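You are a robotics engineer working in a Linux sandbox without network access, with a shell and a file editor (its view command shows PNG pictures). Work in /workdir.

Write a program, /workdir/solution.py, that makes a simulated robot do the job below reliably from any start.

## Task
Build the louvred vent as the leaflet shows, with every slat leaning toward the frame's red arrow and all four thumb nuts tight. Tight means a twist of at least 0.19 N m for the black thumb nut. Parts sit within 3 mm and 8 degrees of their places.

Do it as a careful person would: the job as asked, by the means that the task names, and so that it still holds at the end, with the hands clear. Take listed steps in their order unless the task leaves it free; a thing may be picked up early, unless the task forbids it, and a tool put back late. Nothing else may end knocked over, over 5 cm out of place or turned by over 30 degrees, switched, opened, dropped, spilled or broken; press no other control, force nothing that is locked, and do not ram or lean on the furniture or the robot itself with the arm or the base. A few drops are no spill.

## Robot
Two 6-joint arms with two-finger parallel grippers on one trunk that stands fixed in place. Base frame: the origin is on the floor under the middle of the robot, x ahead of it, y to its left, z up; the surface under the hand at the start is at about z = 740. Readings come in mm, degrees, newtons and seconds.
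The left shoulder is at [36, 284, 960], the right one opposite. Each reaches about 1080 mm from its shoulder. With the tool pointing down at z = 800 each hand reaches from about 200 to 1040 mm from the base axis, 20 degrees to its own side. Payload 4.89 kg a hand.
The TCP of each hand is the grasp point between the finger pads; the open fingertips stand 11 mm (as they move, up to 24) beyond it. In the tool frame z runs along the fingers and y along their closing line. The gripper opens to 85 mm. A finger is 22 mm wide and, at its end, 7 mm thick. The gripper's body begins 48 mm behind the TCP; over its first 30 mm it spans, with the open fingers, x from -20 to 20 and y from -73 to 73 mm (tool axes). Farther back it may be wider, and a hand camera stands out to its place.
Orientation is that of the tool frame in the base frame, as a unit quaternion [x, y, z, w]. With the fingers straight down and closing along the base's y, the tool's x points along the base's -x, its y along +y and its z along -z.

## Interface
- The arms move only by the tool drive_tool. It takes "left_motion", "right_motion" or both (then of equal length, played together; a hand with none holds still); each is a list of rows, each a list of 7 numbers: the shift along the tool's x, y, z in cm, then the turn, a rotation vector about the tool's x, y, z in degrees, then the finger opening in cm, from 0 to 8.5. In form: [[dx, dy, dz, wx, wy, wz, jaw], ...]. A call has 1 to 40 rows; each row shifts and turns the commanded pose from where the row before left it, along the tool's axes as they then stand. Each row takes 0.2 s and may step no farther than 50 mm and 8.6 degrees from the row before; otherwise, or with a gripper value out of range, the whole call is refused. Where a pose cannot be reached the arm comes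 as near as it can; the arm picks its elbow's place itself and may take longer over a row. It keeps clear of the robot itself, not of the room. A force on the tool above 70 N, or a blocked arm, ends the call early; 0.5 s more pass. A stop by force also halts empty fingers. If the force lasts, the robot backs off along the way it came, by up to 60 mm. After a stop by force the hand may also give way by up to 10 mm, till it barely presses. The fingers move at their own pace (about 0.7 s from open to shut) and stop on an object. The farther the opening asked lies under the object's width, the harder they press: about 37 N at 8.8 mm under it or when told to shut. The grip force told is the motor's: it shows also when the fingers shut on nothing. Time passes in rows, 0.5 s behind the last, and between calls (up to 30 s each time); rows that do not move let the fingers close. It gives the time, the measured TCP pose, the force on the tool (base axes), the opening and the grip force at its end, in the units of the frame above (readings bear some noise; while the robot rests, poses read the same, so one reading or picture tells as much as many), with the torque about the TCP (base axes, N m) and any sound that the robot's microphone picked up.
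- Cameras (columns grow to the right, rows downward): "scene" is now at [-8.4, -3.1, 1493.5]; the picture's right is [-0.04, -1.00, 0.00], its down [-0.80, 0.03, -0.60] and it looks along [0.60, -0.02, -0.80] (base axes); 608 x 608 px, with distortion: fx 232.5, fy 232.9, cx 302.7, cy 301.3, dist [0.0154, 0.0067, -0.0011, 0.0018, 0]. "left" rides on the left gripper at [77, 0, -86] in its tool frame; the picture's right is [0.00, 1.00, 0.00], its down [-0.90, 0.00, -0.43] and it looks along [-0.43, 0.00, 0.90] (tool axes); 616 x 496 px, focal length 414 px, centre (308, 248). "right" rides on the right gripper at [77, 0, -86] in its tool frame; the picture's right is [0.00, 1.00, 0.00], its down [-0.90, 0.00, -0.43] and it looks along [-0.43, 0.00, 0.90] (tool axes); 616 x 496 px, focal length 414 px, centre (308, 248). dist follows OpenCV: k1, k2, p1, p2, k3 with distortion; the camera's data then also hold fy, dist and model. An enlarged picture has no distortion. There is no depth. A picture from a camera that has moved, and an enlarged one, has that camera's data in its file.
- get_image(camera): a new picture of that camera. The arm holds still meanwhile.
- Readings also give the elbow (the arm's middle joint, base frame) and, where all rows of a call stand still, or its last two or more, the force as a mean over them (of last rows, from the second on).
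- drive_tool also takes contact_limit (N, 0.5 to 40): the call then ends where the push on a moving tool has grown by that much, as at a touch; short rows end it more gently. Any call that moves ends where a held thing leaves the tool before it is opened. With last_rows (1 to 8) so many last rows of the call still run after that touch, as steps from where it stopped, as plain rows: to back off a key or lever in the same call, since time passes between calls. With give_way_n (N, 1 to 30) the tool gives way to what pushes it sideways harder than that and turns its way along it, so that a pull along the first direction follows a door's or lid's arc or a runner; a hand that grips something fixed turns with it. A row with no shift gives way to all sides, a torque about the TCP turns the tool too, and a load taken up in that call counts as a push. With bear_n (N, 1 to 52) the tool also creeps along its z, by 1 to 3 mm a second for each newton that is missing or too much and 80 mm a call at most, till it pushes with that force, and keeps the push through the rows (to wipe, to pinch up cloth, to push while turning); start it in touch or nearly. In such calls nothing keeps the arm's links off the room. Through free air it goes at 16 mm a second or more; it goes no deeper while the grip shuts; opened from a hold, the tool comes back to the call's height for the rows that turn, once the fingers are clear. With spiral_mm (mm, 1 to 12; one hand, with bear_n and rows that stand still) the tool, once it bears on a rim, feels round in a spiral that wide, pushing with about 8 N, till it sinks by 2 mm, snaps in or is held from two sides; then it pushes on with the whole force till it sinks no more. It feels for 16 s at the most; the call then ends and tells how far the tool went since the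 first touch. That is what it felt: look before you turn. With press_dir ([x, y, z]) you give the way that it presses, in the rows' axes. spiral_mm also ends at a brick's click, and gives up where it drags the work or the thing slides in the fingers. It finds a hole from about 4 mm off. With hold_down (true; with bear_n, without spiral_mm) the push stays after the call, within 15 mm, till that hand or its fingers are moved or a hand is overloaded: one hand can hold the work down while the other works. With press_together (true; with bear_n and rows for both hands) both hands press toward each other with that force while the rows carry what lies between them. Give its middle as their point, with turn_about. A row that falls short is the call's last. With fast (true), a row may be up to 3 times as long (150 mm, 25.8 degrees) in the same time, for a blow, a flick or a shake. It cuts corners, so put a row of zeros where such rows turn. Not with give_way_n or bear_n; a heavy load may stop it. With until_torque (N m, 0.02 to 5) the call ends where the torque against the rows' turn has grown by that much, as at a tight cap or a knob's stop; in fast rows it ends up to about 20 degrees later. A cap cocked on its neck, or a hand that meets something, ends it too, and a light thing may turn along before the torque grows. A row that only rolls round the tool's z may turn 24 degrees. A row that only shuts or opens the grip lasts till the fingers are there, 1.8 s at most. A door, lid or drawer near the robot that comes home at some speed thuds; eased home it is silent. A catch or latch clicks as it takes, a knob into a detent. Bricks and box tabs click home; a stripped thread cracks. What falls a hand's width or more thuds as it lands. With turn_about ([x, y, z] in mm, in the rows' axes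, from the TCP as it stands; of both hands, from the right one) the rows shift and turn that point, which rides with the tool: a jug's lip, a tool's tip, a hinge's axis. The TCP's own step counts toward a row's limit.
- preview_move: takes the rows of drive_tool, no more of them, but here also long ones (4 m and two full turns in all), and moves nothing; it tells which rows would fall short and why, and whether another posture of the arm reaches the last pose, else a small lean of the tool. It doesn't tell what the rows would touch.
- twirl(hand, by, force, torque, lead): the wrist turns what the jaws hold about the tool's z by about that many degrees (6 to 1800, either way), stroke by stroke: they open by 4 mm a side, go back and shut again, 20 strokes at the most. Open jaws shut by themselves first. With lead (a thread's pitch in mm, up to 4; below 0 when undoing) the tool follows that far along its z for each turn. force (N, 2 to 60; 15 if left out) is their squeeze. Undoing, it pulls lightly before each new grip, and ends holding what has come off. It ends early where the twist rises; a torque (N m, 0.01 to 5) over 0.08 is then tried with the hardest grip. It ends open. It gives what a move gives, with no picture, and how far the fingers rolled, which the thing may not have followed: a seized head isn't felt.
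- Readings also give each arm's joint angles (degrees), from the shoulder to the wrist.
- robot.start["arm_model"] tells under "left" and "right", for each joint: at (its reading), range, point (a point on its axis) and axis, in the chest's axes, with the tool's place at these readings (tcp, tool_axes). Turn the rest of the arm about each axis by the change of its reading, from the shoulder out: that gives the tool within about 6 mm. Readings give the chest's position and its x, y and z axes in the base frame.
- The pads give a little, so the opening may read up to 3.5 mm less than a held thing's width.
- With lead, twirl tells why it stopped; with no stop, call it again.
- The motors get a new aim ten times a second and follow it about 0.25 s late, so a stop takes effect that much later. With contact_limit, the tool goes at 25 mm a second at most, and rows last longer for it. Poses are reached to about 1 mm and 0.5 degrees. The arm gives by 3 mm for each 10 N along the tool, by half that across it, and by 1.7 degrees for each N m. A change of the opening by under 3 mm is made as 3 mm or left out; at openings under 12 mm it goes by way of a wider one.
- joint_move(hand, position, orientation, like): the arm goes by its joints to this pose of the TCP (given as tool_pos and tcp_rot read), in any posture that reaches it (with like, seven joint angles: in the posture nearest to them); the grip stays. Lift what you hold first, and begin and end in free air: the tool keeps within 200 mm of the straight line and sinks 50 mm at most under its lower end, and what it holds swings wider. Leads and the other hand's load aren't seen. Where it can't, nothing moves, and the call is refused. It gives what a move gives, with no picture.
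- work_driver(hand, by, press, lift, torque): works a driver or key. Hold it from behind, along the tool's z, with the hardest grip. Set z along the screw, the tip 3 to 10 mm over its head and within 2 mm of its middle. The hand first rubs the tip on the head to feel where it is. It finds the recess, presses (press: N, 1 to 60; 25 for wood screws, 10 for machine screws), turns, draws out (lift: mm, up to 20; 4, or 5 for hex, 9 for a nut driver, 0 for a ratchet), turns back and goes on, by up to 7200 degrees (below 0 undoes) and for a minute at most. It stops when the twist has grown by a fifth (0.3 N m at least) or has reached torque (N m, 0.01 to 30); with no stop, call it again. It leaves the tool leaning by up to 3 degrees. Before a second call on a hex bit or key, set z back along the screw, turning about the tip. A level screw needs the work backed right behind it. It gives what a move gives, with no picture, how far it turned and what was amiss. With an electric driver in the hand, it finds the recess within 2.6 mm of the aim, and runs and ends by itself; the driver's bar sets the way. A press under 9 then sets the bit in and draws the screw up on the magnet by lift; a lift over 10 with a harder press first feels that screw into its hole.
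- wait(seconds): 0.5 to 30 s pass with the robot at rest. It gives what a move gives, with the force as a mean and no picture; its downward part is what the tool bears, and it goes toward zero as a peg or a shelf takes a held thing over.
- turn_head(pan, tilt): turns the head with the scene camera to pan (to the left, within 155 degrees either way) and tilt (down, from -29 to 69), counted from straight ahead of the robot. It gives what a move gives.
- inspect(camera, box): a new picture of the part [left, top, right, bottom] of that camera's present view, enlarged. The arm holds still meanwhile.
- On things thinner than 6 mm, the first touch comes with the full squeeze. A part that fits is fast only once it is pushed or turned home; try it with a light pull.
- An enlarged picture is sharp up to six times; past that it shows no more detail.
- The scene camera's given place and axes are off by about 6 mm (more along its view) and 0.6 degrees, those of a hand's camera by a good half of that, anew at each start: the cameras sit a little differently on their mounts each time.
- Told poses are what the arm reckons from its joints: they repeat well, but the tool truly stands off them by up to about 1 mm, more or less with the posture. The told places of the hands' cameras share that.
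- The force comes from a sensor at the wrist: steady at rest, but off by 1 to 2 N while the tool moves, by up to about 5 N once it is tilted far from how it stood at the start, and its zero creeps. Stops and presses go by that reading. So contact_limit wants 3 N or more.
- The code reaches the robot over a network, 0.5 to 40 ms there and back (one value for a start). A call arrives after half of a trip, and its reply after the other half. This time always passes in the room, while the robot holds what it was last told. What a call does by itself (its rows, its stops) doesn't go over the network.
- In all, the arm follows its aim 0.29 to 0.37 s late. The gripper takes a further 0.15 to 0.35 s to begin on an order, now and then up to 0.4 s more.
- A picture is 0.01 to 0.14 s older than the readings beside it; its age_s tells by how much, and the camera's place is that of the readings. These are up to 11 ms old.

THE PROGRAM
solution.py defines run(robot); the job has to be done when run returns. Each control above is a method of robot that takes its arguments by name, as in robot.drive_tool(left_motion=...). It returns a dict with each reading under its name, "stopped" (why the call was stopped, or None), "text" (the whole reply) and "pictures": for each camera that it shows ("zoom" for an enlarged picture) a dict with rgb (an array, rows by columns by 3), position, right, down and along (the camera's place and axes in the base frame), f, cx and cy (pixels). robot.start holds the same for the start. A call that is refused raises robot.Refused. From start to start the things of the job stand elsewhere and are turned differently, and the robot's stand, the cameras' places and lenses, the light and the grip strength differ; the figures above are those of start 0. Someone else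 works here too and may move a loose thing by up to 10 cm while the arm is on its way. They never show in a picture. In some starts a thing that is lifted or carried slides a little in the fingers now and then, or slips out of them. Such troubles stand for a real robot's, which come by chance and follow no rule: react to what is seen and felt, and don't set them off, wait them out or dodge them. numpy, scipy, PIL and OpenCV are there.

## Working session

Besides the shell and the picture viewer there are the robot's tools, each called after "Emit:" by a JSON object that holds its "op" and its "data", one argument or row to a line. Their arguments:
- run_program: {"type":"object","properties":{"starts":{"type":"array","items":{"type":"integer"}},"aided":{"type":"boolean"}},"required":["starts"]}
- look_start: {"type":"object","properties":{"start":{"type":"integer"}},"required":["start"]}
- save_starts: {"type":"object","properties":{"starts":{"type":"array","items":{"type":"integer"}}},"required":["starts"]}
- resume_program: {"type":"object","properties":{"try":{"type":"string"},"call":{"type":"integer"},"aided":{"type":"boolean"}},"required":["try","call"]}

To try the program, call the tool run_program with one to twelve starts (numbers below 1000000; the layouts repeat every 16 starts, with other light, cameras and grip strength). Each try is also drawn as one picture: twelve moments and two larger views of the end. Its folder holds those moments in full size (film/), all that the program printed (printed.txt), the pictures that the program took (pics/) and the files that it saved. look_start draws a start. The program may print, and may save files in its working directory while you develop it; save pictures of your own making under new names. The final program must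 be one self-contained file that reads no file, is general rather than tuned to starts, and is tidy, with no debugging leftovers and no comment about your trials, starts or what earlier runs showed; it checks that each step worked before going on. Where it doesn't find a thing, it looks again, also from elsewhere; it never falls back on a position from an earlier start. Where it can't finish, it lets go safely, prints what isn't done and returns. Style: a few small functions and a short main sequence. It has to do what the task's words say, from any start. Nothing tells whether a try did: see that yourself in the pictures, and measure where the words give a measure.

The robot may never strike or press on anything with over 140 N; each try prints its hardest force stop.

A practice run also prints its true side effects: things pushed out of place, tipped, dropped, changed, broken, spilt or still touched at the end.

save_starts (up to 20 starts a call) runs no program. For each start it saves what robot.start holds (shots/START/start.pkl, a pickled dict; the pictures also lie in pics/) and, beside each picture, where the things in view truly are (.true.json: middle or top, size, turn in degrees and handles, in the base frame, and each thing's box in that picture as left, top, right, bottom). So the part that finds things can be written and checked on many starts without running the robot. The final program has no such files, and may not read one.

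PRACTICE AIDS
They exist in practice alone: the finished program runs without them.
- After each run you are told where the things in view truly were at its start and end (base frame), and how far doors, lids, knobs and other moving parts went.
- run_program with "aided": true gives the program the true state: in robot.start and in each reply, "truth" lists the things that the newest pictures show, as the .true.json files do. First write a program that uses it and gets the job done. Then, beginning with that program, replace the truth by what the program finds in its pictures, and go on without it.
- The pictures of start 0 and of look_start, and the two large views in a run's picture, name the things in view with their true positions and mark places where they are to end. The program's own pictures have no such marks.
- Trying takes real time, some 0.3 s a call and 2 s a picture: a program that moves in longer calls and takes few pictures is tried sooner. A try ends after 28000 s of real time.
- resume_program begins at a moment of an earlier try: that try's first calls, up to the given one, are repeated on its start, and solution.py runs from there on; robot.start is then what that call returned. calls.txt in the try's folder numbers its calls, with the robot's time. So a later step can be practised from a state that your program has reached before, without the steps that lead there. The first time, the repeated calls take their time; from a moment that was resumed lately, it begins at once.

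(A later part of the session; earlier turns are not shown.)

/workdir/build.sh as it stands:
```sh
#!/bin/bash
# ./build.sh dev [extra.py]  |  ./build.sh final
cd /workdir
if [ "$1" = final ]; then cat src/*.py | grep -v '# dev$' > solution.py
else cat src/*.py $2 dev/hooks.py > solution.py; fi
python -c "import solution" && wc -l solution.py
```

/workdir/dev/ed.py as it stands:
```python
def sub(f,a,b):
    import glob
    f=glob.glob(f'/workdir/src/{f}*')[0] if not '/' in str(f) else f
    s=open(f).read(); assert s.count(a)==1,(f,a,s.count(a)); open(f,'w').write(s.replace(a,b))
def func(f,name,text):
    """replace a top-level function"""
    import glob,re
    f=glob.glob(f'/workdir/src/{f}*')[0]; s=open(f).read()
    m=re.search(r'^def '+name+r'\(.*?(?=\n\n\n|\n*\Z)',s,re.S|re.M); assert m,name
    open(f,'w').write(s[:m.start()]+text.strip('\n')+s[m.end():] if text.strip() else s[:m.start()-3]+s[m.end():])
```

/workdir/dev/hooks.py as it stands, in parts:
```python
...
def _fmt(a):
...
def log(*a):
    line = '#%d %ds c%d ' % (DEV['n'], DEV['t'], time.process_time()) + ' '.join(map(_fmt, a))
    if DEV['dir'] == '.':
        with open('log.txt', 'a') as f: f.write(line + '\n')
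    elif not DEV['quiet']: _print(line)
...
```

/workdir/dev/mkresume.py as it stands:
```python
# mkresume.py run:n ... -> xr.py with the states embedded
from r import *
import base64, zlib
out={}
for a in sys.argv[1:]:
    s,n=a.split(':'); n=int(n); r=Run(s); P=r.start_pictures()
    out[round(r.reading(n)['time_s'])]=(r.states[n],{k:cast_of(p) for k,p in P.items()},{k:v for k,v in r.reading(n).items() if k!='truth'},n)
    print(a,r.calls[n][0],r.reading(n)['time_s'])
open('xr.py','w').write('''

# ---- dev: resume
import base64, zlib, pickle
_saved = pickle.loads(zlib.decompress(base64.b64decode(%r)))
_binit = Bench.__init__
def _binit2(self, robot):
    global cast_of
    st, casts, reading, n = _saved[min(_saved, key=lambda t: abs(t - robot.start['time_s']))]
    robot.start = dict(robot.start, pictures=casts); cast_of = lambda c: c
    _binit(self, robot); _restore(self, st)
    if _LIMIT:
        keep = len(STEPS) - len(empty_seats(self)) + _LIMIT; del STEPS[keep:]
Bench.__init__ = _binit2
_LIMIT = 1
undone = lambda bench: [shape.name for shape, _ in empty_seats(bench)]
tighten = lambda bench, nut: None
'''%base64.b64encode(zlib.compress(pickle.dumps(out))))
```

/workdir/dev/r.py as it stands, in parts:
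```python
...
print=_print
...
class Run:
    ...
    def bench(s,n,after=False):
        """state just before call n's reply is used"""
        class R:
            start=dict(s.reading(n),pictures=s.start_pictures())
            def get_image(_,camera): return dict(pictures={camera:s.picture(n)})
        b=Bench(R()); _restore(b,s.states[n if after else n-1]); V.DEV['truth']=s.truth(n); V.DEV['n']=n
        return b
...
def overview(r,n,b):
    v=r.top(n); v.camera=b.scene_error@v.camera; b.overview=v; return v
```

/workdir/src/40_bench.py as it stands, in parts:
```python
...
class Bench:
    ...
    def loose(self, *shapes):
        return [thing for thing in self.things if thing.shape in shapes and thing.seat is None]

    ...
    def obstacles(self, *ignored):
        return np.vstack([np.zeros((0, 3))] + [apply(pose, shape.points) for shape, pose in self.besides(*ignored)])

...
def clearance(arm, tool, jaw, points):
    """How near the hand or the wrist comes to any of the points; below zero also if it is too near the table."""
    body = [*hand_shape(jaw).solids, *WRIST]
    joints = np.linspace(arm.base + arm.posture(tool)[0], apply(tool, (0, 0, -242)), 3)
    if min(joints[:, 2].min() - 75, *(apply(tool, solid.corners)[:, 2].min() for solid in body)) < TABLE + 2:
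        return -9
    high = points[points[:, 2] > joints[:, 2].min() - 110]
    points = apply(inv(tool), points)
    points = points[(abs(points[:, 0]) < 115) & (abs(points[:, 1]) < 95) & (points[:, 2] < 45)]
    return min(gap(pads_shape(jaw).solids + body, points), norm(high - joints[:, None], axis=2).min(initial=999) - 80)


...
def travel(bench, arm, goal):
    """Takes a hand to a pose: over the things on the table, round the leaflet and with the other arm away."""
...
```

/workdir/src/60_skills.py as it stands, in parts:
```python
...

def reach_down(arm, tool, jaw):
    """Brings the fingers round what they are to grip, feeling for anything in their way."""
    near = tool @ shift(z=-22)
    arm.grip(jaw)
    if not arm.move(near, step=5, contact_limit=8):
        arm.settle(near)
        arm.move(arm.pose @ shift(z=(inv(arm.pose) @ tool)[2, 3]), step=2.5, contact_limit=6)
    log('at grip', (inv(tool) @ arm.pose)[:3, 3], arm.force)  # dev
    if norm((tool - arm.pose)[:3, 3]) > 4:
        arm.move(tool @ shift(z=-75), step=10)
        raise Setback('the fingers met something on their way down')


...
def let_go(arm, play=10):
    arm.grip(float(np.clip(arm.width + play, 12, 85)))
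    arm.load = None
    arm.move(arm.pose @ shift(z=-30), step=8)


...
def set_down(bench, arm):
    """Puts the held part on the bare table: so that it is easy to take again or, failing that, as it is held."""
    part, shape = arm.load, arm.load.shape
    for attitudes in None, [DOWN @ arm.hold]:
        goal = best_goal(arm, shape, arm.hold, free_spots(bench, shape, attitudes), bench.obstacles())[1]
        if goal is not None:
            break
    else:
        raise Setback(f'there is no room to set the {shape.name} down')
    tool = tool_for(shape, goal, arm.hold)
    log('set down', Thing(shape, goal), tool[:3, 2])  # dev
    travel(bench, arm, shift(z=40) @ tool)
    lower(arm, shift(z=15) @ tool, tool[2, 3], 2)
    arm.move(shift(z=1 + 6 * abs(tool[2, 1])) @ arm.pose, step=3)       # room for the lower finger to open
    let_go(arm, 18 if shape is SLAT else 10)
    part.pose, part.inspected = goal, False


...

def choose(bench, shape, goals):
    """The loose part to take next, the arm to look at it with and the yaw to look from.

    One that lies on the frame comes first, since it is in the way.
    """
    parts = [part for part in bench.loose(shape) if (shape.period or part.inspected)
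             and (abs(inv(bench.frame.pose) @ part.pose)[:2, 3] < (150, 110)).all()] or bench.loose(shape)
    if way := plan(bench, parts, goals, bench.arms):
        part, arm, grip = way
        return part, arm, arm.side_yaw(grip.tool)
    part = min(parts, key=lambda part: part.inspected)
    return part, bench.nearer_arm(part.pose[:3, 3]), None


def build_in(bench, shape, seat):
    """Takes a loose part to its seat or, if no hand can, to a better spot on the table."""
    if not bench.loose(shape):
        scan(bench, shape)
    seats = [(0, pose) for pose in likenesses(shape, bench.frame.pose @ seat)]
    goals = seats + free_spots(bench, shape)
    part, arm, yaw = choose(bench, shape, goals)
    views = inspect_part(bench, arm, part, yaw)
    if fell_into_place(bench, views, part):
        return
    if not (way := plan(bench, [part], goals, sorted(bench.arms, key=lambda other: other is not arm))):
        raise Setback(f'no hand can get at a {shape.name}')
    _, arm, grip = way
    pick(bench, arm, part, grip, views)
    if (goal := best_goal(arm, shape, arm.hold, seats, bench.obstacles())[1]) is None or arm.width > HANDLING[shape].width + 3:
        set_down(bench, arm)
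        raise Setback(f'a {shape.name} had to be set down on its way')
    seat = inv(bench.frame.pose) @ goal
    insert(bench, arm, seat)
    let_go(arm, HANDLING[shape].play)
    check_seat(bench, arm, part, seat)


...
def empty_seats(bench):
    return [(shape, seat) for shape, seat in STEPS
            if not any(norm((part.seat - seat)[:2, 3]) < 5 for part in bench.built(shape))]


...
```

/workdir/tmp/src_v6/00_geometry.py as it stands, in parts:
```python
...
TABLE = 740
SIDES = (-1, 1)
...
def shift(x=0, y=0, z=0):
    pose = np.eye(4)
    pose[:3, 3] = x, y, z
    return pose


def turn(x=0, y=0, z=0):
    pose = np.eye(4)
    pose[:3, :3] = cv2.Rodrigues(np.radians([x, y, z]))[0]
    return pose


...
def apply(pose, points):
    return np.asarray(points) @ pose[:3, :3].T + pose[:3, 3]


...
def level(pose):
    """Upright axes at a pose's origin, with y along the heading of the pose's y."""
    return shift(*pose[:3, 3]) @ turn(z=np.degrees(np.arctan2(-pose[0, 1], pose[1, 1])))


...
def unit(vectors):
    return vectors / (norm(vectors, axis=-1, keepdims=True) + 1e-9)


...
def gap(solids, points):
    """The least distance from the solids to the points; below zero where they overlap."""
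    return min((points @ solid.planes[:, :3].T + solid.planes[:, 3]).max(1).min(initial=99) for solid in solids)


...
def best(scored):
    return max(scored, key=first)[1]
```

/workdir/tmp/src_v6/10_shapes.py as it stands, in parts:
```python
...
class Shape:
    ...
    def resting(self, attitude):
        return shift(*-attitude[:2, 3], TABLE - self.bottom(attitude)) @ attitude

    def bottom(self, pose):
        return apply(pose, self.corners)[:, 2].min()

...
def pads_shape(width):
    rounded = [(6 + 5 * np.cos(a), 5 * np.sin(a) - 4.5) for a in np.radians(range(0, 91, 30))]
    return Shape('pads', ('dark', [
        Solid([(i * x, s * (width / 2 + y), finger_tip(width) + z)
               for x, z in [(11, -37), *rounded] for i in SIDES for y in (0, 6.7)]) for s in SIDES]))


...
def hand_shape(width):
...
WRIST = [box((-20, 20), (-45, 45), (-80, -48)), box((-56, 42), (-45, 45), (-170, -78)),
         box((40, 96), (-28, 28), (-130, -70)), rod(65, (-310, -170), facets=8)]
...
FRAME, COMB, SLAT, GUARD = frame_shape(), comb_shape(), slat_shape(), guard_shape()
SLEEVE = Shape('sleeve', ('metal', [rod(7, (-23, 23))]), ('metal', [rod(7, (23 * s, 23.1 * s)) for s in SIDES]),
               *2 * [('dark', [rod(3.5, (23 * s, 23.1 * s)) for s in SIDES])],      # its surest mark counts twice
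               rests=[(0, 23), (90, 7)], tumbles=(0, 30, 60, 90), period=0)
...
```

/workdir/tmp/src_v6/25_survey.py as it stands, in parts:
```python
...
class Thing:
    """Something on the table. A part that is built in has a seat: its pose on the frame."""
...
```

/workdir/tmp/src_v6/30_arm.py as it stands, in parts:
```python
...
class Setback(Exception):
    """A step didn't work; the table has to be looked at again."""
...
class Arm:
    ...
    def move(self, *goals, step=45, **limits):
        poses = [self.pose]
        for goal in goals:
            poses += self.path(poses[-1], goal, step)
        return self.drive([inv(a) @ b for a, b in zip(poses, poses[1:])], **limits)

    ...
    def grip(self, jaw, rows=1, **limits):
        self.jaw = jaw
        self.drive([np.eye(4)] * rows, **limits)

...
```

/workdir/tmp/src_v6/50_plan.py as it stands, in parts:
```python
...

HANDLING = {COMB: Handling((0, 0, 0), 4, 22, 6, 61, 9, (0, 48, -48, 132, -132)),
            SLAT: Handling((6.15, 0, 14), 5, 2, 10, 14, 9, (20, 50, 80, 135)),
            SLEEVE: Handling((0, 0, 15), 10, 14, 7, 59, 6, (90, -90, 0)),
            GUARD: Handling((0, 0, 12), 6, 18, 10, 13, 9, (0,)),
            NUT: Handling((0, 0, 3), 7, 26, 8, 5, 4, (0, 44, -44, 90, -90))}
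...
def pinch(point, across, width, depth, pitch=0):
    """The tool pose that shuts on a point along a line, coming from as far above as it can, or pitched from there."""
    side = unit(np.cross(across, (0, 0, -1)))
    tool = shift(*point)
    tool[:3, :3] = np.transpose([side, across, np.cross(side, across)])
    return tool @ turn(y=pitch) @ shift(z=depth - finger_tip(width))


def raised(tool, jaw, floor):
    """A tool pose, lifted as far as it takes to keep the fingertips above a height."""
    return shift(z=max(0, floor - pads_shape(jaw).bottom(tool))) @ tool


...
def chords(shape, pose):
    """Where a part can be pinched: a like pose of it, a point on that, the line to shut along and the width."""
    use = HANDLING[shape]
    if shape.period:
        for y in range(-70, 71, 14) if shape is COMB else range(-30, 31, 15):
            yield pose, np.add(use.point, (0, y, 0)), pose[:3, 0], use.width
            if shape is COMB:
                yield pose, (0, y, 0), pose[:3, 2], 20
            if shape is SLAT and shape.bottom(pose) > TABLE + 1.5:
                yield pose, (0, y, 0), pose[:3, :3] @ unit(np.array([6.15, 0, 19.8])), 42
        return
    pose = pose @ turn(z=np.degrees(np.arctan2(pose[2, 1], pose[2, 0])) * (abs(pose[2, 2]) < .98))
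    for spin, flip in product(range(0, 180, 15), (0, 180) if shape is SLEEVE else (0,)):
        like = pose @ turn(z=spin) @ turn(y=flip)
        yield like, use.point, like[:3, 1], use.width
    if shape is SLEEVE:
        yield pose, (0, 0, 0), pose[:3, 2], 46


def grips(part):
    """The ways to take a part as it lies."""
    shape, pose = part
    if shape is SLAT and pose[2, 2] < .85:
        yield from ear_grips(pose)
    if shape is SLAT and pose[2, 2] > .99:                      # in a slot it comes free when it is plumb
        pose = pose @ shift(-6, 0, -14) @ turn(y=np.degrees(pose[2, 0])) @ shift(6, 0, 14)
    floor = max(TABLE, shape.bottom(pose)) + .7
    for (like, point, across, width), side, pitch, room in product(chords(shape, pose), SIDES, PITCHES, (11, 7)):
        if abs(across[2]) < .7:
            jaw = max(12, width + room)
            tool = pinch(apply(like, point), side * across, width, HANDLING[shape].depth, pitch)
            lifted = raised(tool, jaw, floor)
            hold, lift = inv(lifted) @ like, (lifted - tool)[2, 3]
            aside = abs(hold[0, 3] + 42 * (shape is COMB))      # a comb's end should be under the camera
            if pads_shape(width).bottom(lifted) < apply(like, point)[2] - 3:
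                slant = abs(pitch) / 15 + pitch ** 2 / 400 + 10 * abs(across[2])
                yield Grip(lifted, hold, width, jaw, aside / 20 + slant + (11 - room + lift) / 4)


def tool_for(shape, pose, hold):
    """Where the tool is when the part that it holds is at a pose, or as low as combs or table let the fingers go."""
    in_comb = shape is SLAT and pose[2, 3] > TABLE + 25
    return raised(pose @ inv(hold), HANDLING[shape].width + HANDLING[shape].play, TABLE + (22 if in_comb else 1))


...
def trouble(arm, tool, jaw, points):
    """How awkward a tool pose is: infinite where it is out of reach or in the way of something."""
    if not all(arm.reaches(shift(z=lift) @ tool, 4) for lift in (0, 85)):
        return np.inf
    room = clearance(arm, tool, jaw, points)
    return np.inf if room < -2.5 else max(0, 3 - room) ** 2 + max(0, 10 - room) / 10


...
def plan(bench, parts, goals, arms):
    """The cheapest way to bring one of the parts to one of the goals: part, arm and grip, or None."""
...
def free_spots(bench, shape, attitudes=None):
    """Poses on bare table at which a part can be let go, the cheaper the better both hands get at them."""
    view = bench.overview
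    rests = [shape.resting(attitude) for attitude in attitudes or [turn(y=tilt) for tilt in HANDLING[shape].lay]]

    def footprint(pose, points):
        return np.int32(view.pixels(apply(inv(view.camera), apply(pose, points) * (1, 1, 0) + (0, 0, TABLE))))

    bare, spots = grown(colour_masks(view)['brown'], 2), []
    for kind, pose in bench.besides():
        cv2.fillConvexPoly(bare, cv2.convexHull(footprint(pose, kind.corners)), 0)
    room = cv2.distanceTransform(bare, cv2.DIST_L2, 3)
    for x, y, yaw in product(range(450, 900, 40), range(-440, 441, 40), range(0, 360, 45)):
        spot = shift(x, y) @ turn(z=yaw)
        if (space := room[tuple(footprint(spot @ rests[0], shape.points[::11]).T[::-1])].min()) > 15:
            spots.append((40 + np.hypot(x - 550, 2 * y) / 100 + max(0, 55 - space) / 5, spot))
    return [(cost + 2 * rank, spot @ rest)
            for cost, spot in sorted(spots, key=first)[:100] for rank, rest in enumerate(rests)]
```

View /workdir/tmp/m.png

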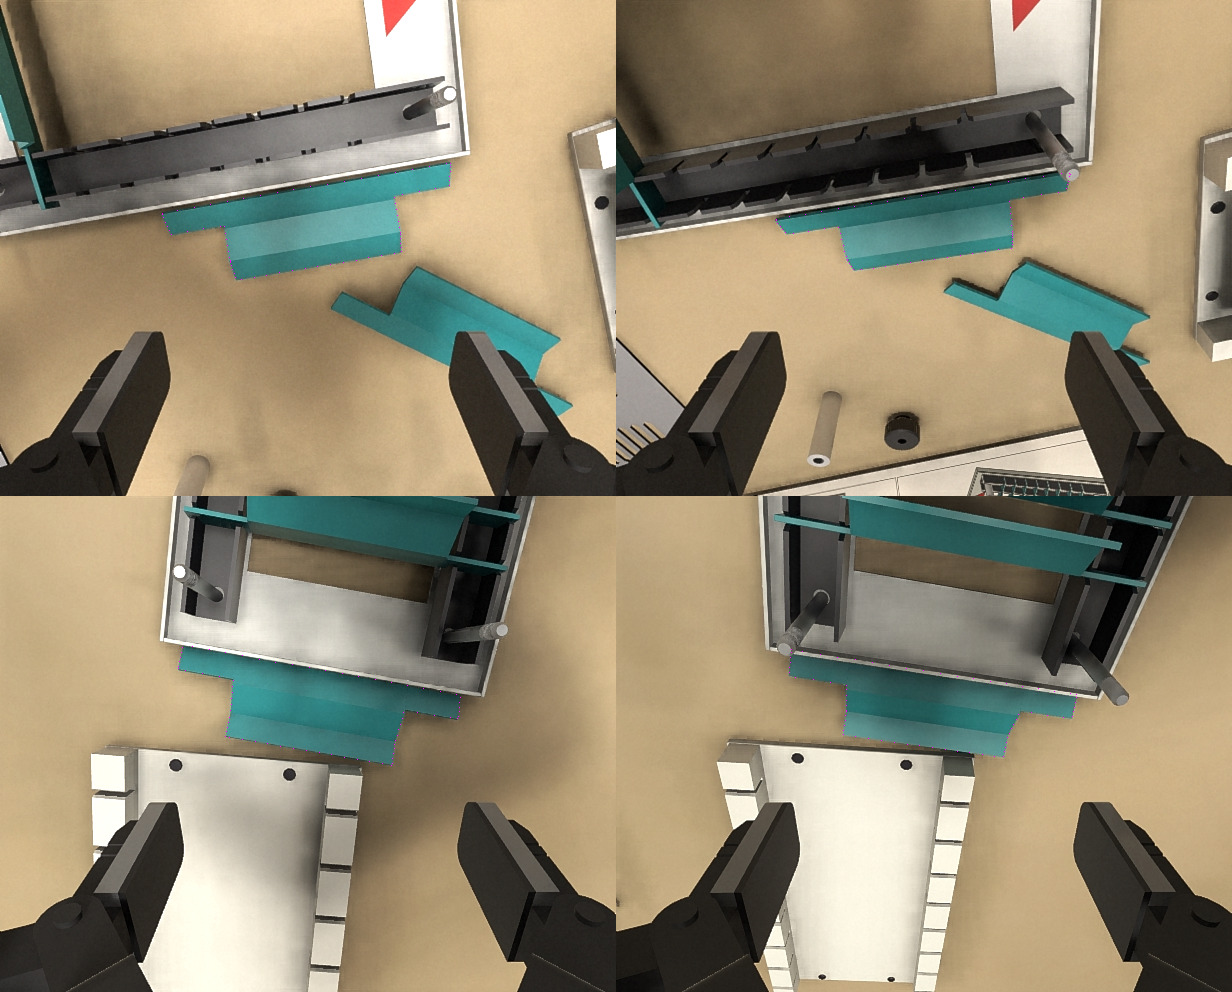

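```bash
cd /workdir/dev; export OMP_NUM_THREADS=1; cat > /tmp/e2.py <<'EOF'
from ed import *
sub('50','(0, 48, -48, 132, -132)','(0, 40, -40, 128, -128)')
sub('50','''    if shape.period:
        for y in range(-70, 71, 14) if shape is COMB else range(-30, 31, 15):
            yield pose, np.add(use.point, (0, y, 0)), pose[:3, 0], use.width
            if shape is COMB:
                yield pose, (0, y, 0), pose[:3, 2], 20
            if shape is SLAT and shape.bottom(pose) > TABLE + 1.5:
                yield pose, (0, y, 0), pose[:3, :3] @ unit(np.array([6.15, 0, 19.8])), 42
        return
    pose = pose @ turn(z=np.degrees(np.arctan2(pose[2, 1], pose[2, 0])) * (abs(pose[2, 2]) < .98))
    for spin, flip in product(range(0, 180, 15), (0, 180) if shape is SLEEVE else (0,)):
        like = pose @ turn(z=spin) @ turn(y=flip)
        yield like, use.point, like[:3, 1], use.width
    if shape is SLEEVE:
        yield pose, (0, 0, 0), pose[:3, 2], 46
''','''    if shape is COMB:                       # one that isn't upright is taken high up, so that it can be tipped over
        x, _, z = 6 * np.sign(pose[2, :3]) * (pose[2, 2] < .7)
        for y in range(-70, 71, 14):
            yield pose, (0, y, z), pose[:3, 0], 22
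            yield pose, (x, y, 0), pose[:3, 2], 20
    elif shape.period:
        for y in range(-30, 31, 15):
            yield pose, np.add(use.point, (0, y, 0)), pose[:3, 0], use.width
            if shape is SLAT and shape.bottom(pose) > TABLE + 1.5:
                yield pose, (0, y, 0), pose[:3, :3] @ unit(np.array([6.15, 0, 19.8])), 42
    else:
        pose = pose @ turn(z=np.degrees(np.arctan2(pose[2, 1], pose[2, 0])) * (abs(pose[2, 2]) < .98))
        for spin, flip in product(range(0, 180, 15), (0, 180) if shape is SLEEVE else (0,)):
            like = pose @ turn(z=spin) @ turn(y=flip)
            yield like, use.point, like[:3, 1], use.width
        if shape is SLEEVE:
            yield pose, (0, 0, 0), pose[:3, 2], 46
''')
sub('50','''            aside = abs(hold[0, 3] + 42 * (shape is COMB))      # a comb's end should be under the camera
''','''            aside = abs(hold[0, 3] + ahead)
''')
sub('50','''    floor = max(TABLE, shape.bottom(pose)) + .7
''','''    floor = max(TABLE, shape.bottom(pose)) + .7
    ahead = 42 * (shape is COMB and pose[2, 2] > .7)            # a comb's end should be under the camera
''')
sub('50','aside / 20 + slant + (11 - room + lift) / 4)','aside / 20 + slant + (11 - room + lift) / 4 + 20 * (width > 40))')
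sub('60','''    arm.move(shift(z=1 + 6 * abs(tool[2, 1])) @ arm.pose, step=3)       # room for the lower finger to open
    let_go(arm, 18 if shape is SLAT else 10)
''','''    play = 18 if shape is SLAT else HANDLING[shape].play
    arm.move(raised(arm.pose, round(arm.width + play), TABLE + 1), step=3)
    let_go(arm, play)
''')
sub('60','''def choose(bench''','''def way_out(bench, arm, part, tool):
    """The shortest free slide along the table that makes room to grip a part, or None."""
    shape, pose = part
    points, easy, found = bench.obstacles(part), sorted(grips(part), key=lambda grip: grip.cost)[:4], []
    points = points[norm(points - pose[:3, 3], axis=1) < 450]
    least = min(2, gap(shape.solids, apply(inv(pose), points)) - 1)
    for heading in range(0, 360, 15):
        for length in range(10, 121, 10):
            pull = shift(*length * (level(pose) @ turn(z=heading))[:3, 0])
            if (gap(shape.solids, apply(inv(pull @ pose), points)) < least or (pull @ pose)[0, 3] < min(450, pose[0, 3])
                    or trouble(arm, pull @ tool, SPREAD, points) > CRAMPED):
                break
            if any(trouble(arm, pull @ grip.tool, grip.jaw, points) == 0 for grip in easy):
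                found.append((-length, pull))
                break
    return best(found) if found else None


def slide_clear(bench, part):
    """Slides a hemmed-in part along the table under the fingertips; tells whether there was a way to."""
    shape, pose = part
    top = (*pose[:2, 3], apply(pose, shape.corners)[:, 2].max())
    for arm, side in product(sorted(bench.arms, key=lambda arm: norm((arm.pose - pose)[:3, 3])), SIDES):
        tool = pinch(top, side * level(pose)[:3, 1], SPREAD, 0)
        if (pull := way_out(bench, arm, part, tool)) is not None:
            log('slide', pull[:3, 3], tool[:3, 3])  # dev
            arm.jaw = SPREAD
            travel(bench, arm, shift(z=60) @ tool)
            reach_down(arm, shift(z=2) @ tool, SPREAD)
            arm.grip(SPREAD, rows=5, bear_n=4)
            log('pressed', arm.pose[:3, 3], arm.force)  # dev
            arm.move(pull @ arm.pose, step=3, bear_n=4)
            log('slid', arm.pose[:3, 3], arm.force)  # dev
            let_go(arm, 0)
            part.pose = pull @ pose
            return True
    return False


def choose(bench''')
sub('60','''    if not (way := plan(bench, [part], goals, sorted(bench.arms, key=lambda other: other is not arm))):
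        raise Setback(f'no hand can get at a {shape.name}')
''','''    way = plan(bench, [part], goals, sorted(bench.arms, key=lambda other: other is not arm))
    if hemmed_in(bench, part, way) and slide_clear(bench, part):
        raise Setback(f'a {shape.name} had to be slid clear first')
    if not way:
        raise Setback(f'no hand can get at a {shape.name}')
''')
sub('60','''def way_out(''','''def hemmed_in(bench, part, way):
    """Whether a long part lies on the table with no room for the fingers beside it."""
    if part.shape not in (SLAT, COMB) or apply(part.pose, part.shape.corners)[:, 2].max() > TABLE + 25:
        return False
    return not way or trouble(way[1], way[2].tool, way[2].jaw, bench.obstacles(part)) > CRAMPED


def way_out(''')
sub('60','''def reach_down(''','''SPREAD = 40         # the opening at which the fingertips slide a part
CRAMPED = 5         # the trouble of a grip that leaves the fingers under 1 mm of room


def reach_down(''')
EOF
PYTHONPATH=. python /tmp/e2.py; python t24.py 028_start300:468 028_start404:194 028_start400:540
cat > t36.py <<'EOF'
from r import *
for a in sys.argv[1:]:
    s,n=a.split(':'); n=int(n); r=Run(s); b=r.bench(n,True); overview(r,n,b)
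    shape,seat=empty_seats(b)[0]
    arm=min(b.arms,key=lambda a:-norm((a.pose-a.home)[:3,3]))
    part=min([p for p in b.loose(shape) if p.inspected],key=lambda p:norm((p.pose-arm.pose)[:2,3])); pose=part.pose
    top = (*pose[:2, 3], apply(pose, shape.corners)[:, 2].max())
    for arm,side in product(b.arms,SIDES):
        t=time.process_time(); p=way_out(b,arm,part,pinch(top, side * level(pose)[:3, 1], SPREAD, 0)); print(arm.side,side,None if p is None else p[:3,3],'%.1f'%(time.process_time()-t))
EOF
python t36.py 028_start404:194 028_start400:540
```

```text
== 028_start300:468 comb
#468 0s c2 comb [624.8 241.1 750.3] yaw 0.5 tilt 89.9 pitch -0.1 m0.91 (true [ 0.2 -0.1  0.7] y91 t90)
#468 0s c9 plan 63.77 [comb [624.8 241.1 750.3] yaw 0.5 tilt 89.9 pitch -0.1 m0.91 (true [ 0.2 -0.1  0.7] y91 t90) left [ 0.01 -0.   26.14] [ 0.  0. -1.] [20 31 0.01 False]]
   6.9s
#468 0s c9    goal 63.75 comb [570.  200.  754.8] yaw 0.0 tilt 128.0 pitch 0.0 [-0.62  0.   -0.79]
free spots 0.4s
== 028_start404:194 slat
#194 0s c10 slat [677.3 343.  744.3] yaw 6.9 tilt 63.8 pitch 0.1 m0.93 (true [ 0.7 -0.  -0.3] y7 t66)
#194 0s c10 slat [787.2 465.5 743.5] yaw -147.5 tilt 65.3 pitch -0.0 m0.92 (true [0.8 0.5 0.5] y-148 t66)
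#194 0s c10 slat [793.4  67.4 744.2] yaw 134.6 tilt 65.6 pitch 0.4 m0.91 (true [-0.4 -0.4 -0.2] y135 t66)
#194 0s c10 slat [774.5 153.3 770.3] yaw -90.0 tilt 2.5 pitch -0.1 m0.81 (true [ 0.5 -0.3 -1.3] y-90 t3)
#194 0s c10 slat [775.3 213.8 769. ] yaw -90.2 tilt 2.3 pitch 0.1 m0.75 (true [ 0.7 -0.8 -0. ] y-90 t3)
#194 0s c10 slat [684.7 225.4 759.6] yaw -108.8 tilt 71.1 pitch 14.4 (true [ 0.3  0.6 -0.6] y-74 t71)
#194 0s c10 slat [712.2   5.7 744.5] yaw 171.5 tilt -116.6 pitch 0.1 (true [-0.2  0.3 -0.5] y-9 t116)
#194 0s c11 plan 2.88 [slat [677.3 343.  744.3] yaw 6.9 tilt 63.8 pitch 0.1 m0.93 (true [ 0.7 -0.  -0.3] y7 t66) left [60.   -6.15 10.11] [ 0.  0. -1.] [2 20 2.00 True]]
   0.1s
#194 0s c11    goal 0.88 slat [593.9 -72.  768.1] yaw 81.6 tilt 0.0 pitch 0.0 (true [ -1.9 -20.   -0.1] y82 t3) [-0. -0. -1.]
#194 0s c11 plan 2.87 [slat [787.2 465.5 743.5] yaw -147.5 tilt 65.3 pitch -0.0 m0.92 (true [0.8 0.5 0.5] y-148 t66) left [60.    6.15 10.11] [ 0.  0. -1.] [2 20 2.00 True]]
   0.1s
#194 0s c11    goal 0.87 slat [593.9 -72.  768.1] yaw 81.6 tilt 0.0 pitch 0.0 (true [ -1.9 -20.   -0.1] y82 t3) [-0. -0. -1.]
#194 0s c11 plan 4.42 [slat [793.4  67.4 744.2] yaw 134.6 tilt 65.6 pitch 0.4 m0.91 (true [-0.4 -0.4 -0.2] y135 t66) left [60.   -6.15 10.11] [ 0.  0. -1.] [2 20 2.00 True]]
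   0.1s
#194 0s c11    goal 0.88 slat [593.9 -72.  768.1] yaw 81.6 tilt 0.0 pitch 0.0 (true [ -1.9 -20.   -0.1] y82 t3) [-0. -0. -1.]
#194 0s c11 plan 0.86 [slat [774.5 153.3 770.3] yaw -90.0 tilt 2.5 pitch -0.1 m0.81 (true [ 0.5 -0.3 -1.3] y-90 t3) left [ 0.01  6.15 33.11] [ 0.  0. -1.] [2 13 0.00 False]]
   0.1s
#194 0s c11    goal 0.47 slat [593.9 -72.  768.1] yaw 81.6 tilt 0.0 pitch 0.0 (true [ -1.9 -20.   -0.1] y82 t3) [-0.  0. -1.]
#194 0s c11 plan 0.81 [slat [775.3 213.8 769. ] yaw -90.2 tilt 2.3 pitch 0.1 m0.75 (true [ 0.7 -0.8 -0. ] y-90 t3) left [-0.02  6.15 33.11] [ 0.  0. -1.] [2 13 0.00 False]]
   0.1s
#194 0s c11    goal 0.47 slat [593.9 -72.  768.1] yaw 81.6 tilt 0.0 pitch 0.0 (true [ -1.9 -20.   -0.1] y82 t3) [ 0. -0. -1.]
#194 0s c11 plan 4.89 [slat [684.7 225.4 759.6] yaw -108.8 tilt 71.1 pitch 14.4 (true [ 0.3  0.6 -0.6] y-74 t71) right [60.    6.15 10.11] [ 0.  0. -1.] [2 20 2.00 True]]
   0.1s
#194 0s c12    goal 0.87 slat [593.9 -72.  768.1] yaw 81.6 tilt 0.0 pitch 0.0 (true [ -1.9 -20.   -0.1] y82 t3) [-0. -0. -1.]
#194 0s c13 plan 95.62 [slat [712.2   5.7 744.5] yaw 171.5 tilt -116.6 pitch 0.1 (true [-0.2  0.3 -0.5] y-9 t116) right [60.    6.15 38.11] [ 0.  0. -1.] [2 16 4.00 True]]
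   1.8s
#194 0s c13    goal 62.52 slat [530. 240. 759.] yaw 0.0 tilt 135.0 pitch 0.0 [ 0.71 -0.   -0.71]
free spots 0.5s
== 028_start400:540 slat
#540 0s c14 slat [734.1  62.8 744.7] yaw 84.7 tilt 66.4 pitch 0.1 m0.76 (true [-0.1  0.2 -0.7] y85 t66)
#540 0s c15 plan 39.39 [slat [734.1  62.8 744.7] yaw 84.7 tilt 66.4 pitch 0.1 m0.76 (true [-0.1  0.2 -0.7] y85 t66) right [64.29 -6.15 23.46] [ 0.21 -0.02 -0.98] [2 16 9.00 True]]
   0.6s
#540 0s c15    goal 1.90 slat [ 714.2 -168.   768.1] yaw -95.1 tilt 0.0 pitch -0.0 (true [ 1.8 20.  -0.1] y-95 t3) [-0.21  0.02 -0.98]
free spots 0.4s
left -1 [ 5.91 39.56  0.  ] 2.2
left 1 None 0.3
right -1 [ 5.91 39.56  0.  ] 2.2
right 1 [ 5.91 39.56  0.  ] 1.9
left -1 [39.83 -3.68  0.  ] 0.8
left 1 [39.83 -3.68  0.  ] 0.7
right -1 [-39.83   3.68   0.  ] 0.6
right 1 [-39.83   3.68   0.  ] 0.5
```

```bash
cd /workdir/dev; export OMP_NUM_THREADS=1; cat > /tmp/t.py <<'EOF'
from r import *
for up in (6,8):
  for tilt in (38,40,42,44,46,48):
    pose=COMB.resting(turn(y=90)); x=up*np.sign(pose[2,0])
    tool=pinch(apply(pose,(x,0,0)),pose[:3,2],20,4); hold=inv(tool)@pose
    goal=COMB.resting(turn(y=tilt)); t0=goal@inv(hold); t=tool_for(COMB,goal,hold)
    print(up,tilt,'raise %.1f'%(t-t0)[2,3],'pads20 %.1f'%(pads_shape(20).bottom(t0)-TABLE),[round(apply(t,s.corners)[:,2].min()-TABLE,1) for s in [*hand_shape(28).solids,*WRIST]])
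EOF
PYTHONPATH=. python /tmp/t.py
```

```text
Traceback (most recent call last):
  File "/tmp/t.py", line 1, in <module>
    from r import *
  File "/workdir/dev/r.py", line 1, in <module>
    from v import *
  File "/workdir/dev/v.py", line 3, in <module>
    for f in sorted(glob.glob('/workdir/src/*.py')): exec(compile(open(f).read(),f,'exec'))
                                                     ~~~~^^^^^^^^^^^^^^^^^^^^^^^^^^^^^^^^^^
  File "/workdir/src/00_geometry.py", line 11, in <module>
    import cv2
ModuleNotFoundError: No module named 'cv2'
```

```bash
cd /workdir/dev; export OMP_NUM_THREADS=1; PYTHONPATH=.:$PYTHONPATH python /tmp/t.py
```

```text
6 38 raise 1.5 pads20 2.4 [np.float64(1.2), np.float64(9.3), np.float64(37.1), np.float64(54.9), np.float64(26.3), np.float64(44.8), np.float64(53.2), np.float64(85.7)]
6 40 raise 0.9 pads20 2.9 [np.float64(1.5), np.float64(11.3), np.float64(36.4), np.float64(55.1), np.float64(28.8), np.float64(48.1), np.float64(56.0), np.float64(91.9)]
6 42 raise 0.3 pads20 3.4 [np.float64(1.8), np.float64(13.2), np.float64(35.6), np.float64(55.4), np.float64(31.3), np.float64(51.3), np.float64(58.6), np.float64(98.0)]
6 44 raise 0.0 pads20 3.9 [np.float64(2.4), np.float64(15.3), np.float64(35.1), np.float64(55.8), np.float64(34.0), np.float64(54.8), np.float64(61.5), np.float64(104.3)]
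6 46 raise 0.0 pads20 4.3 [np.float64(3.2), np.float64(17.8), np.float64(34.8), np.float64(56.5), np.float64(36.9), np.float64(58.5), np.float64(64.6), np.float64(110.8)]
6 48 raise 0.0 pads20 4.8 [np.float64(4.1), np.float64(20.2), np.float64(34.5), np.float64(57.1), np.float64(39.9), np.float64(62.1), np.float64(67.6), np.float64(117.1)]
8 38 raise 0.2 pads20 3.6 [np.float64(1.2), np.float64(9.3), np.float64(37.1), np.float64(54.9), np.float64(26.3), np.float64(44.8), np.float64(53.2), np.float64(85.7)]
8 40 raise 0.0 pads20 4.2 [np.float64(1.9), np.float64(11.7), np.float64(36.8), np.float64(55.6), np.float64(29.2), np.float64(48.5), np.float64(56.4), np.float64(92.3)]
8 42 raise 0.0 pads20 4.7 [np.float64(2.8), np.float64(14.2), np.float64(36.6), np.float64(56.4), np.float64(32.3), np.float64(52.4), np.float64(59.7), np.float64(99.1)]
8 44 raise 0.0 pads20 5.3 [np.float64(3.7), np.float64(16.7), np.float64(36.5), np.float64(57.2), np.float64(35.4), np.float64(56.2), np.float64(62.9), np.float64(105.7)]
8 46 raise 0.0 pads20 5.8 [np.float64(4.7), np.float64(19.2), np.float64(36.3), np.float64(57.9), np.float64(38.4), np.float64(59.9), np.float64(66.0), np.float64(112.2)]
8 48 raise 0.0 pads20 6.3 [np.float64(5.6), np.float64(21.7), np.float64(36.0), np.float64(58.6), np.float64(41.3), np.float64(63.6), np.float64(69.1), np.float64(118.6)]
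```

```bash
cd /workdir/dev; export OMP_NUM_THREADS=1 PYTHONPATH=.:$PYTHONPATH; cat > /tmp/e.py <<'EOF'
from ed import *
sub('50','x, _, z = 6 * np.sign','x, _, z = 7 * np.sign')
sub('40','for solid in body)) < TABLE + 2:','for solid in body)) < TABLE + 1:')
EOF
python /tmp/e.py; python t24.py 028_start300:468; python mkresume.py 028_start300:464 028_start404:190 028_start400:536; cd ..; ./build.sh dev dev/xr.py
```

```text
== 028_start300:468 comb
#468 0s c1 comb [624.8 241.1 750.3] yaw 0.5 tilt 89.9 pitch -0.1 m0.91 (true [ 0.2 -0.1  0.7] y91 t90)
#468 0s c9 plan 63.77 [comb [624.8 241.1 750.3] yaw 0.5 tilt 89.9 pitch -0.1 m0.91 (true [ 0.2 -0.1  0.7] y91 t90) left [ 0.01  0.   27.14] [ 0.  0. -1.] [20 31 0.01 False]]
   7.1s
#468 0s c9    goal 63.75 comb [570.  200.  754.8] yaw 0.0 tilt 128.0 pitch 0.0 [-0.62  0.   -0.79]
free spots 0.4s
028_start300:464 inspect 1109.7
028_start404:190 inspect 339.1
028_start400:536 get_image 1030.7
1745 solution.py
```

```bash
cd /workdir/dev; export OMP_NUM_THREADS=1 PYTHONPATH=.:$PYTHONPATH; grep -n "TABLE + 1:" ../src/40_bench.py; grep -n "7 \* np.sign" ../src/50_plan.py; cat > /tmp/t.py <<'EOF'
from r import *
r=Run('028_start300'); n=468; b=r.bench(n,True); overview(r,n,b)
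p=b.loose(COMB)[0]; pts=b.obstacles(p)
g=sorted(grips(p),key=lambda g:g.cost)[:2]
fs=free_spots(b,COMB)
for gr in g:
  print(gr.hold.round(1)[:3])
  for arm in b.arms:
    for c,goal in fs[:10]:
        t=tool_for(COMB,goal,gr.hold); lean=1+goal[2,:3]@gr.hold[2,:3]
        if lean<.5: print(arm.side,'%.1f'%c,V._fmt(Thing(COMB,goal))[:60],'lean %.2f'%lean,trouble(arm,t,28,pts),clearance(arm,t,28,pts))
EOF
python /tmp/t.py
```

```text
52:    if min(joints[:, 2].min() - 75, *(apply(tool, solid.corners)[:, 2].min() for solid in body)) < TABLE + 1:
61:        x, _, z = 7 * np.sign(pose[2, :3]) * (pose[2, 2] < .7)
[[ 0.  -1.   0.   0. ]
 [ 0.   0.  -1.   0. ]
 [ 1.   0.  -0.  27.1]]
left 51.3 comb [570.  200.  754.7] yaw 0.0 tilt 40.0 pitch 0.0 lean 0.36 0.0 99.0
left 55.3 comb [570.  200.  754.8] yaw 0.0 tilt 128.0 pitch 0.0 lean 0.21 0.0 45.33002263197689
left 51.3 comb [570.  200.  754.7] yaw 180.0 tilt 40.0 pitch 0.0 lean 0.36 0.0 12.423643469227263
left 55.3 comb [570.  200.  754.8] yaw 180.0 tilt 128.0 pitch 0.0 lean 0.21 0.0 99.0
right 51.3 comb [570.  200.  754.7] yaw 0.0 tilt 40.0 pitch 0.0 lean 0.36 0.0 79.72974803553248
right 55.3 comb [570.  200.  754.8] yaw 0.0 tilt 128.0 pitch 0.0 lean 0.21 inf 45.33002263197689
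right 51.3 comb [570.  200.  754.7] yaw 180.0 tilt 40.0 pitch 0.0 lean 0.36 inf 12.423643469227263
right 55.3 comb [570.  200.  754.8] yaw 180.0 tilt 128.0 pitch 0.0 lean 0.21 0.0 99.0
[[-0.   1.  -0.  -0. ]
 [-0.  -0.   1.   0. ]
 [ 1.   0.  -0.  27.1]]
left 51.3 comb [570.  200.  754.7] yaw 0.0 tilt 40.0 pitch 0.0 lean 0.36 0.0 99.0
left 55.3 comb [570.  200.  754.8] yaw 0.0 tilt 128.0 pitch 0.0 lean 0.21 0.0 45.934545362872925
left 51.3 comb [570.  200.  754.7] yaw 180.0 tilt 40.0 pitch 0.0 lean 0.36 0.0 12.423643469227263
left 55.3 comb [570.  200.  754.8] yaw 180.0 tilt 128.0 pitch 0.0 lean 0.21 0.0 99.0
right 51.3 comb [570.  200.  754.7] yaw 0.0 tilt 40.0 pitch 0.0 lean 0.36 0.0 79.72974803553248
right 55.3 comb [570.  200.  754.8] yaw 0.0 tilt 128.0 pitch 0.0 lean 0.21 inf 45.934545362872925
right 51.3 comb [570.  200.  754.7] yaw 180.0 tilt 40.0 pitch 0.0 lean 0.36 inf 12.423643469227263
right 55.3 comb [570.  200.  754.8] yaw 180.0 tilt 128.0 pitch 0.0 lean 0.21 0.0 99.0
```

```bash
cd /workdir/dev; export OMP_NUM_THREADS=1 PYTHONPATH=.:$PYTHONPATH; cat > /tmp/e.py <<'EOF'
from ed import *
sub('50','(cost + 2 * rank, spot @ rest)','(cost + 3 * rank ** 2, spot @ rest)')
EOF
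python /tmp/e.py; python t24.py 028_start300:468; cd ..; ./build.sh dev dev/xr.py
```

```text
== 028_start300:468 comb
#468 0s c1 comb [624.8 241.1 750.3] yaw 0.5 tilt 89.9 pitch -0.1 m0.91 (true [ 0.2 -0.1  0.7] y91 t90)
#468 0s c8 plan 66.57 [comb [624.8 241.1 750.3] yaw 0.5 tilt 89.9 pitch -0.1 m0.91 (true [ 0.2 -0.1  0.7] y91 t90) left [ 0.01  0.   27.14] [ 0.  0. -1.] [20 31 0.01 False]]
   5.7s
#468 0s c8    goal 66.56 comb [570.  200.  754.7] yaw 0.0 tilt 40.0 pitch 0.0 [ 0.77  0.   -0.64]
free spots 0.7s
1745 solution.py
```

Emit:
{"op": "resume_program", "data": {
  "try": "028_start300",
  "call": 464,
  "aided": true
}}

```text
start 300: the program ran to its end; ended at 1220 s after 62 calls; force stops 0; side effects: vent comb on the floor; picture: runs/029_start300/film.png
truly, at the start (base frame, mm): vent frame middle [672.0, -35.0, 771.0], turned -174.0 degrees; slotted comb middle [611.0, 348.0, 750.0], turned 80.0 degrees; slotted comb middle [674.0, 255.0, 750.0], turned -88.0 degrees; louvre slat middle [935.0, 447.0, 744.0], turned -10.0 degrees; louvre slat middle [825.0, 347.0, 769.0], turned 90.0 degrees; louvre slat middle [740.0, 463.0, 744.0], turned 124.0 degrees; louvre slat middle [825.0, 273.0, 769.0], turned -90.0 degrees; louvre slat middle [825.0, 243.0, 769.0], turned -90.0 degrees; louvre slat middle [710.0, 288.0, 744.0], turned -178.0 degrees; louvre slat middle [825.0, 183.0, 769.0], turned -90.0 degrees; louvre slat middle [801.0, 122.0, 747.0], turned 119.0 degrees; spacer sleeve middle [637.0, -316.0, 769.0], turned -42.0 degrees; spacer sleeve middle [843.0, -31.0, 763.0], turned 161.0 degrees; spacer sleeve middle [577.0, -363.0, 763.0], turned -48.0 degrees; spacer sleeve middle [677.0, -259.0, 769.0], turned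 64.0 degrees; finger guard middle [899.0, -384.0, 751.0], turned -164.0 degrees
truly, at the end (base frame, mm): vent frame middle [672.0, -35.0, 771.0], turned -174.0 degrees; slotted comb middle [677.0, -93.0, 752.0], turned 6.0 degrees; louvre slat middle [935.0, 447.0, 744.0], turned -10.0 degrees; louvre slat middle [825.0, 347.0, 769.0], turned 90.0 degrees; louvre slat middle [740.0, 463.0, 744.0], turned 124.0 degrees; louvre slat middle [825.0, 273.0, 769.0], turned -90.0 degrees; louvre slat middle [825.0, 243.0, 769.0], turned -90.0 degrees; louvre slat middle [704.0, 303.0, 744.0], turned 159.0 degrees; louvre slat middle [825.0, 183.0, 769.0], turned -90.0 degrees; louvre slat middle [801.0, 122.0, 747.0], turned 119.0 degrees; spacer sleeve middle [637.0, -316.0, 769.0], turned -42.0 degrees; spacer sleeve middle [843.0, -31.0, 763.0], turned 161.0 degrees; spacer sleeve middle [577.0, -363.0, 763.0], turned -48.0 degrees; spacer sleeve middle [677.0, -259.0, 769.0], turned 64.0 degrees; finger guard middle [899.0, -384.0, 751.0], turned -164.0 degrees; black thumb nut middle [932.0, -105.0, 748.0], turned -164.0 degrees
#28 Looking again: a comb had to be set down on its way
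#62 The vent is built and its nuts are tight.
```

Emit:
{"op": "resume_program", "data": {
  "try": "028_start404",
  "call": 190,
  "aided": true
}}

```text
start 404: the program ran to its end; ended at 463 s after 76 calls; force stops 0; side effects: none; picture: runs/030_start404/film.png
truly, at the start (base frame, mm): vent frame middle [601.0, -26.0, 771.0], turned 81.0 degrees; slotted comb middle [541.0, 250.0, 750.0], turned 95.0 degrees; slotted comb middle [622.0, 249.0, 750.0], turned -90.0 degrees; louvre slat middle [775.0, 377.0, 769.0], turned 90.0 degrees; louvre slat middle [788.0, 466.0, 744.0], turned -148.0 degrees; louvre slat middle [678.0, 343.0, 744.0], turned 7.0 degrees; louvre slat middle [775.0, 273.0, 769.0], turned -90.0 degrees; louvre slat middle [775.0, 243.0, 769.0], turned -90.0 degrees; louvre slat middle [775.0, 213.0, 769.0], turned -90.0 degrees; louvre slat middle [793.0, 67.0, 744.0], turned 135.0 degrees; louvre slat middle [775.0, 153.0, 769.0], turned -90.0 degrees; spacer sleeve middle [525.0, -216.0, 763.0], turned 16.0 degrees; spacer sleeve middle [516.0, -308.0, 763.0], turned 22.0 degrees; spacer sleeve middle [681.0, -342.0, 763.0], turned 71.0 degrees; spacer sleeve middle [826.0, -102.0, 763.0], turned 15.0 degrees; finger guard middle [787.0, -325.0, 751.0], turned -92.0 degrees
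truly, at the end (base frame, mm): vent frame middle [601.0, -26.0, 771.0], turned 81.0 degrees; slotted comb middle [544.0, -18.0, 752.0], turned -98.0 degrees; slotted comb middle [658.0, -34.0, 752.0], turned 82.0 degrees; louvre slat middle [592.0, -92.0, 768.0], turned 82.0 degrees; louvre slat middle [788.0, 466.0, 744.0], turned -148.0 degrees; louvre slat middle [678.0, 343.0, 744.0], turned 7.0 degrees; louvre slat middle [647.0, 218.0, 751.0], turned -23.0 degrees; louvre slat middle [728.0, 44.0, 744.0], turned -8.0 degrees; louvre slat middle [594.0, -71.0, 768.0], turned 82.0 degrees; louvre slat middle [793.0, 67.0, 744.0], turned 135.0 degrees; louvre slat middle [775.0, 153.0, 769.0], turned -90.0 degrees; spacer sleeve middle [525.0, -216.0, 763.0], turned 16.0 degrees; spacer sleeve middle [516.0, -308.0, 763.0], turned 22.0 degrees; spacer sleeve middle [681.0, -342.0, 763.0], turned 71.0 degrees; spacer sleeve middle [826.0, -102.0, 763.0], turned 15.0 degrees; finger guard middle [787.0, -325.0, 751.0], turned -92.0 degrees
#20 Looking again: a slat had to be slid clear first
#41 Looking again: a slat had to be slid clear first
#76 The vent is built and its nuts are tight.
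```

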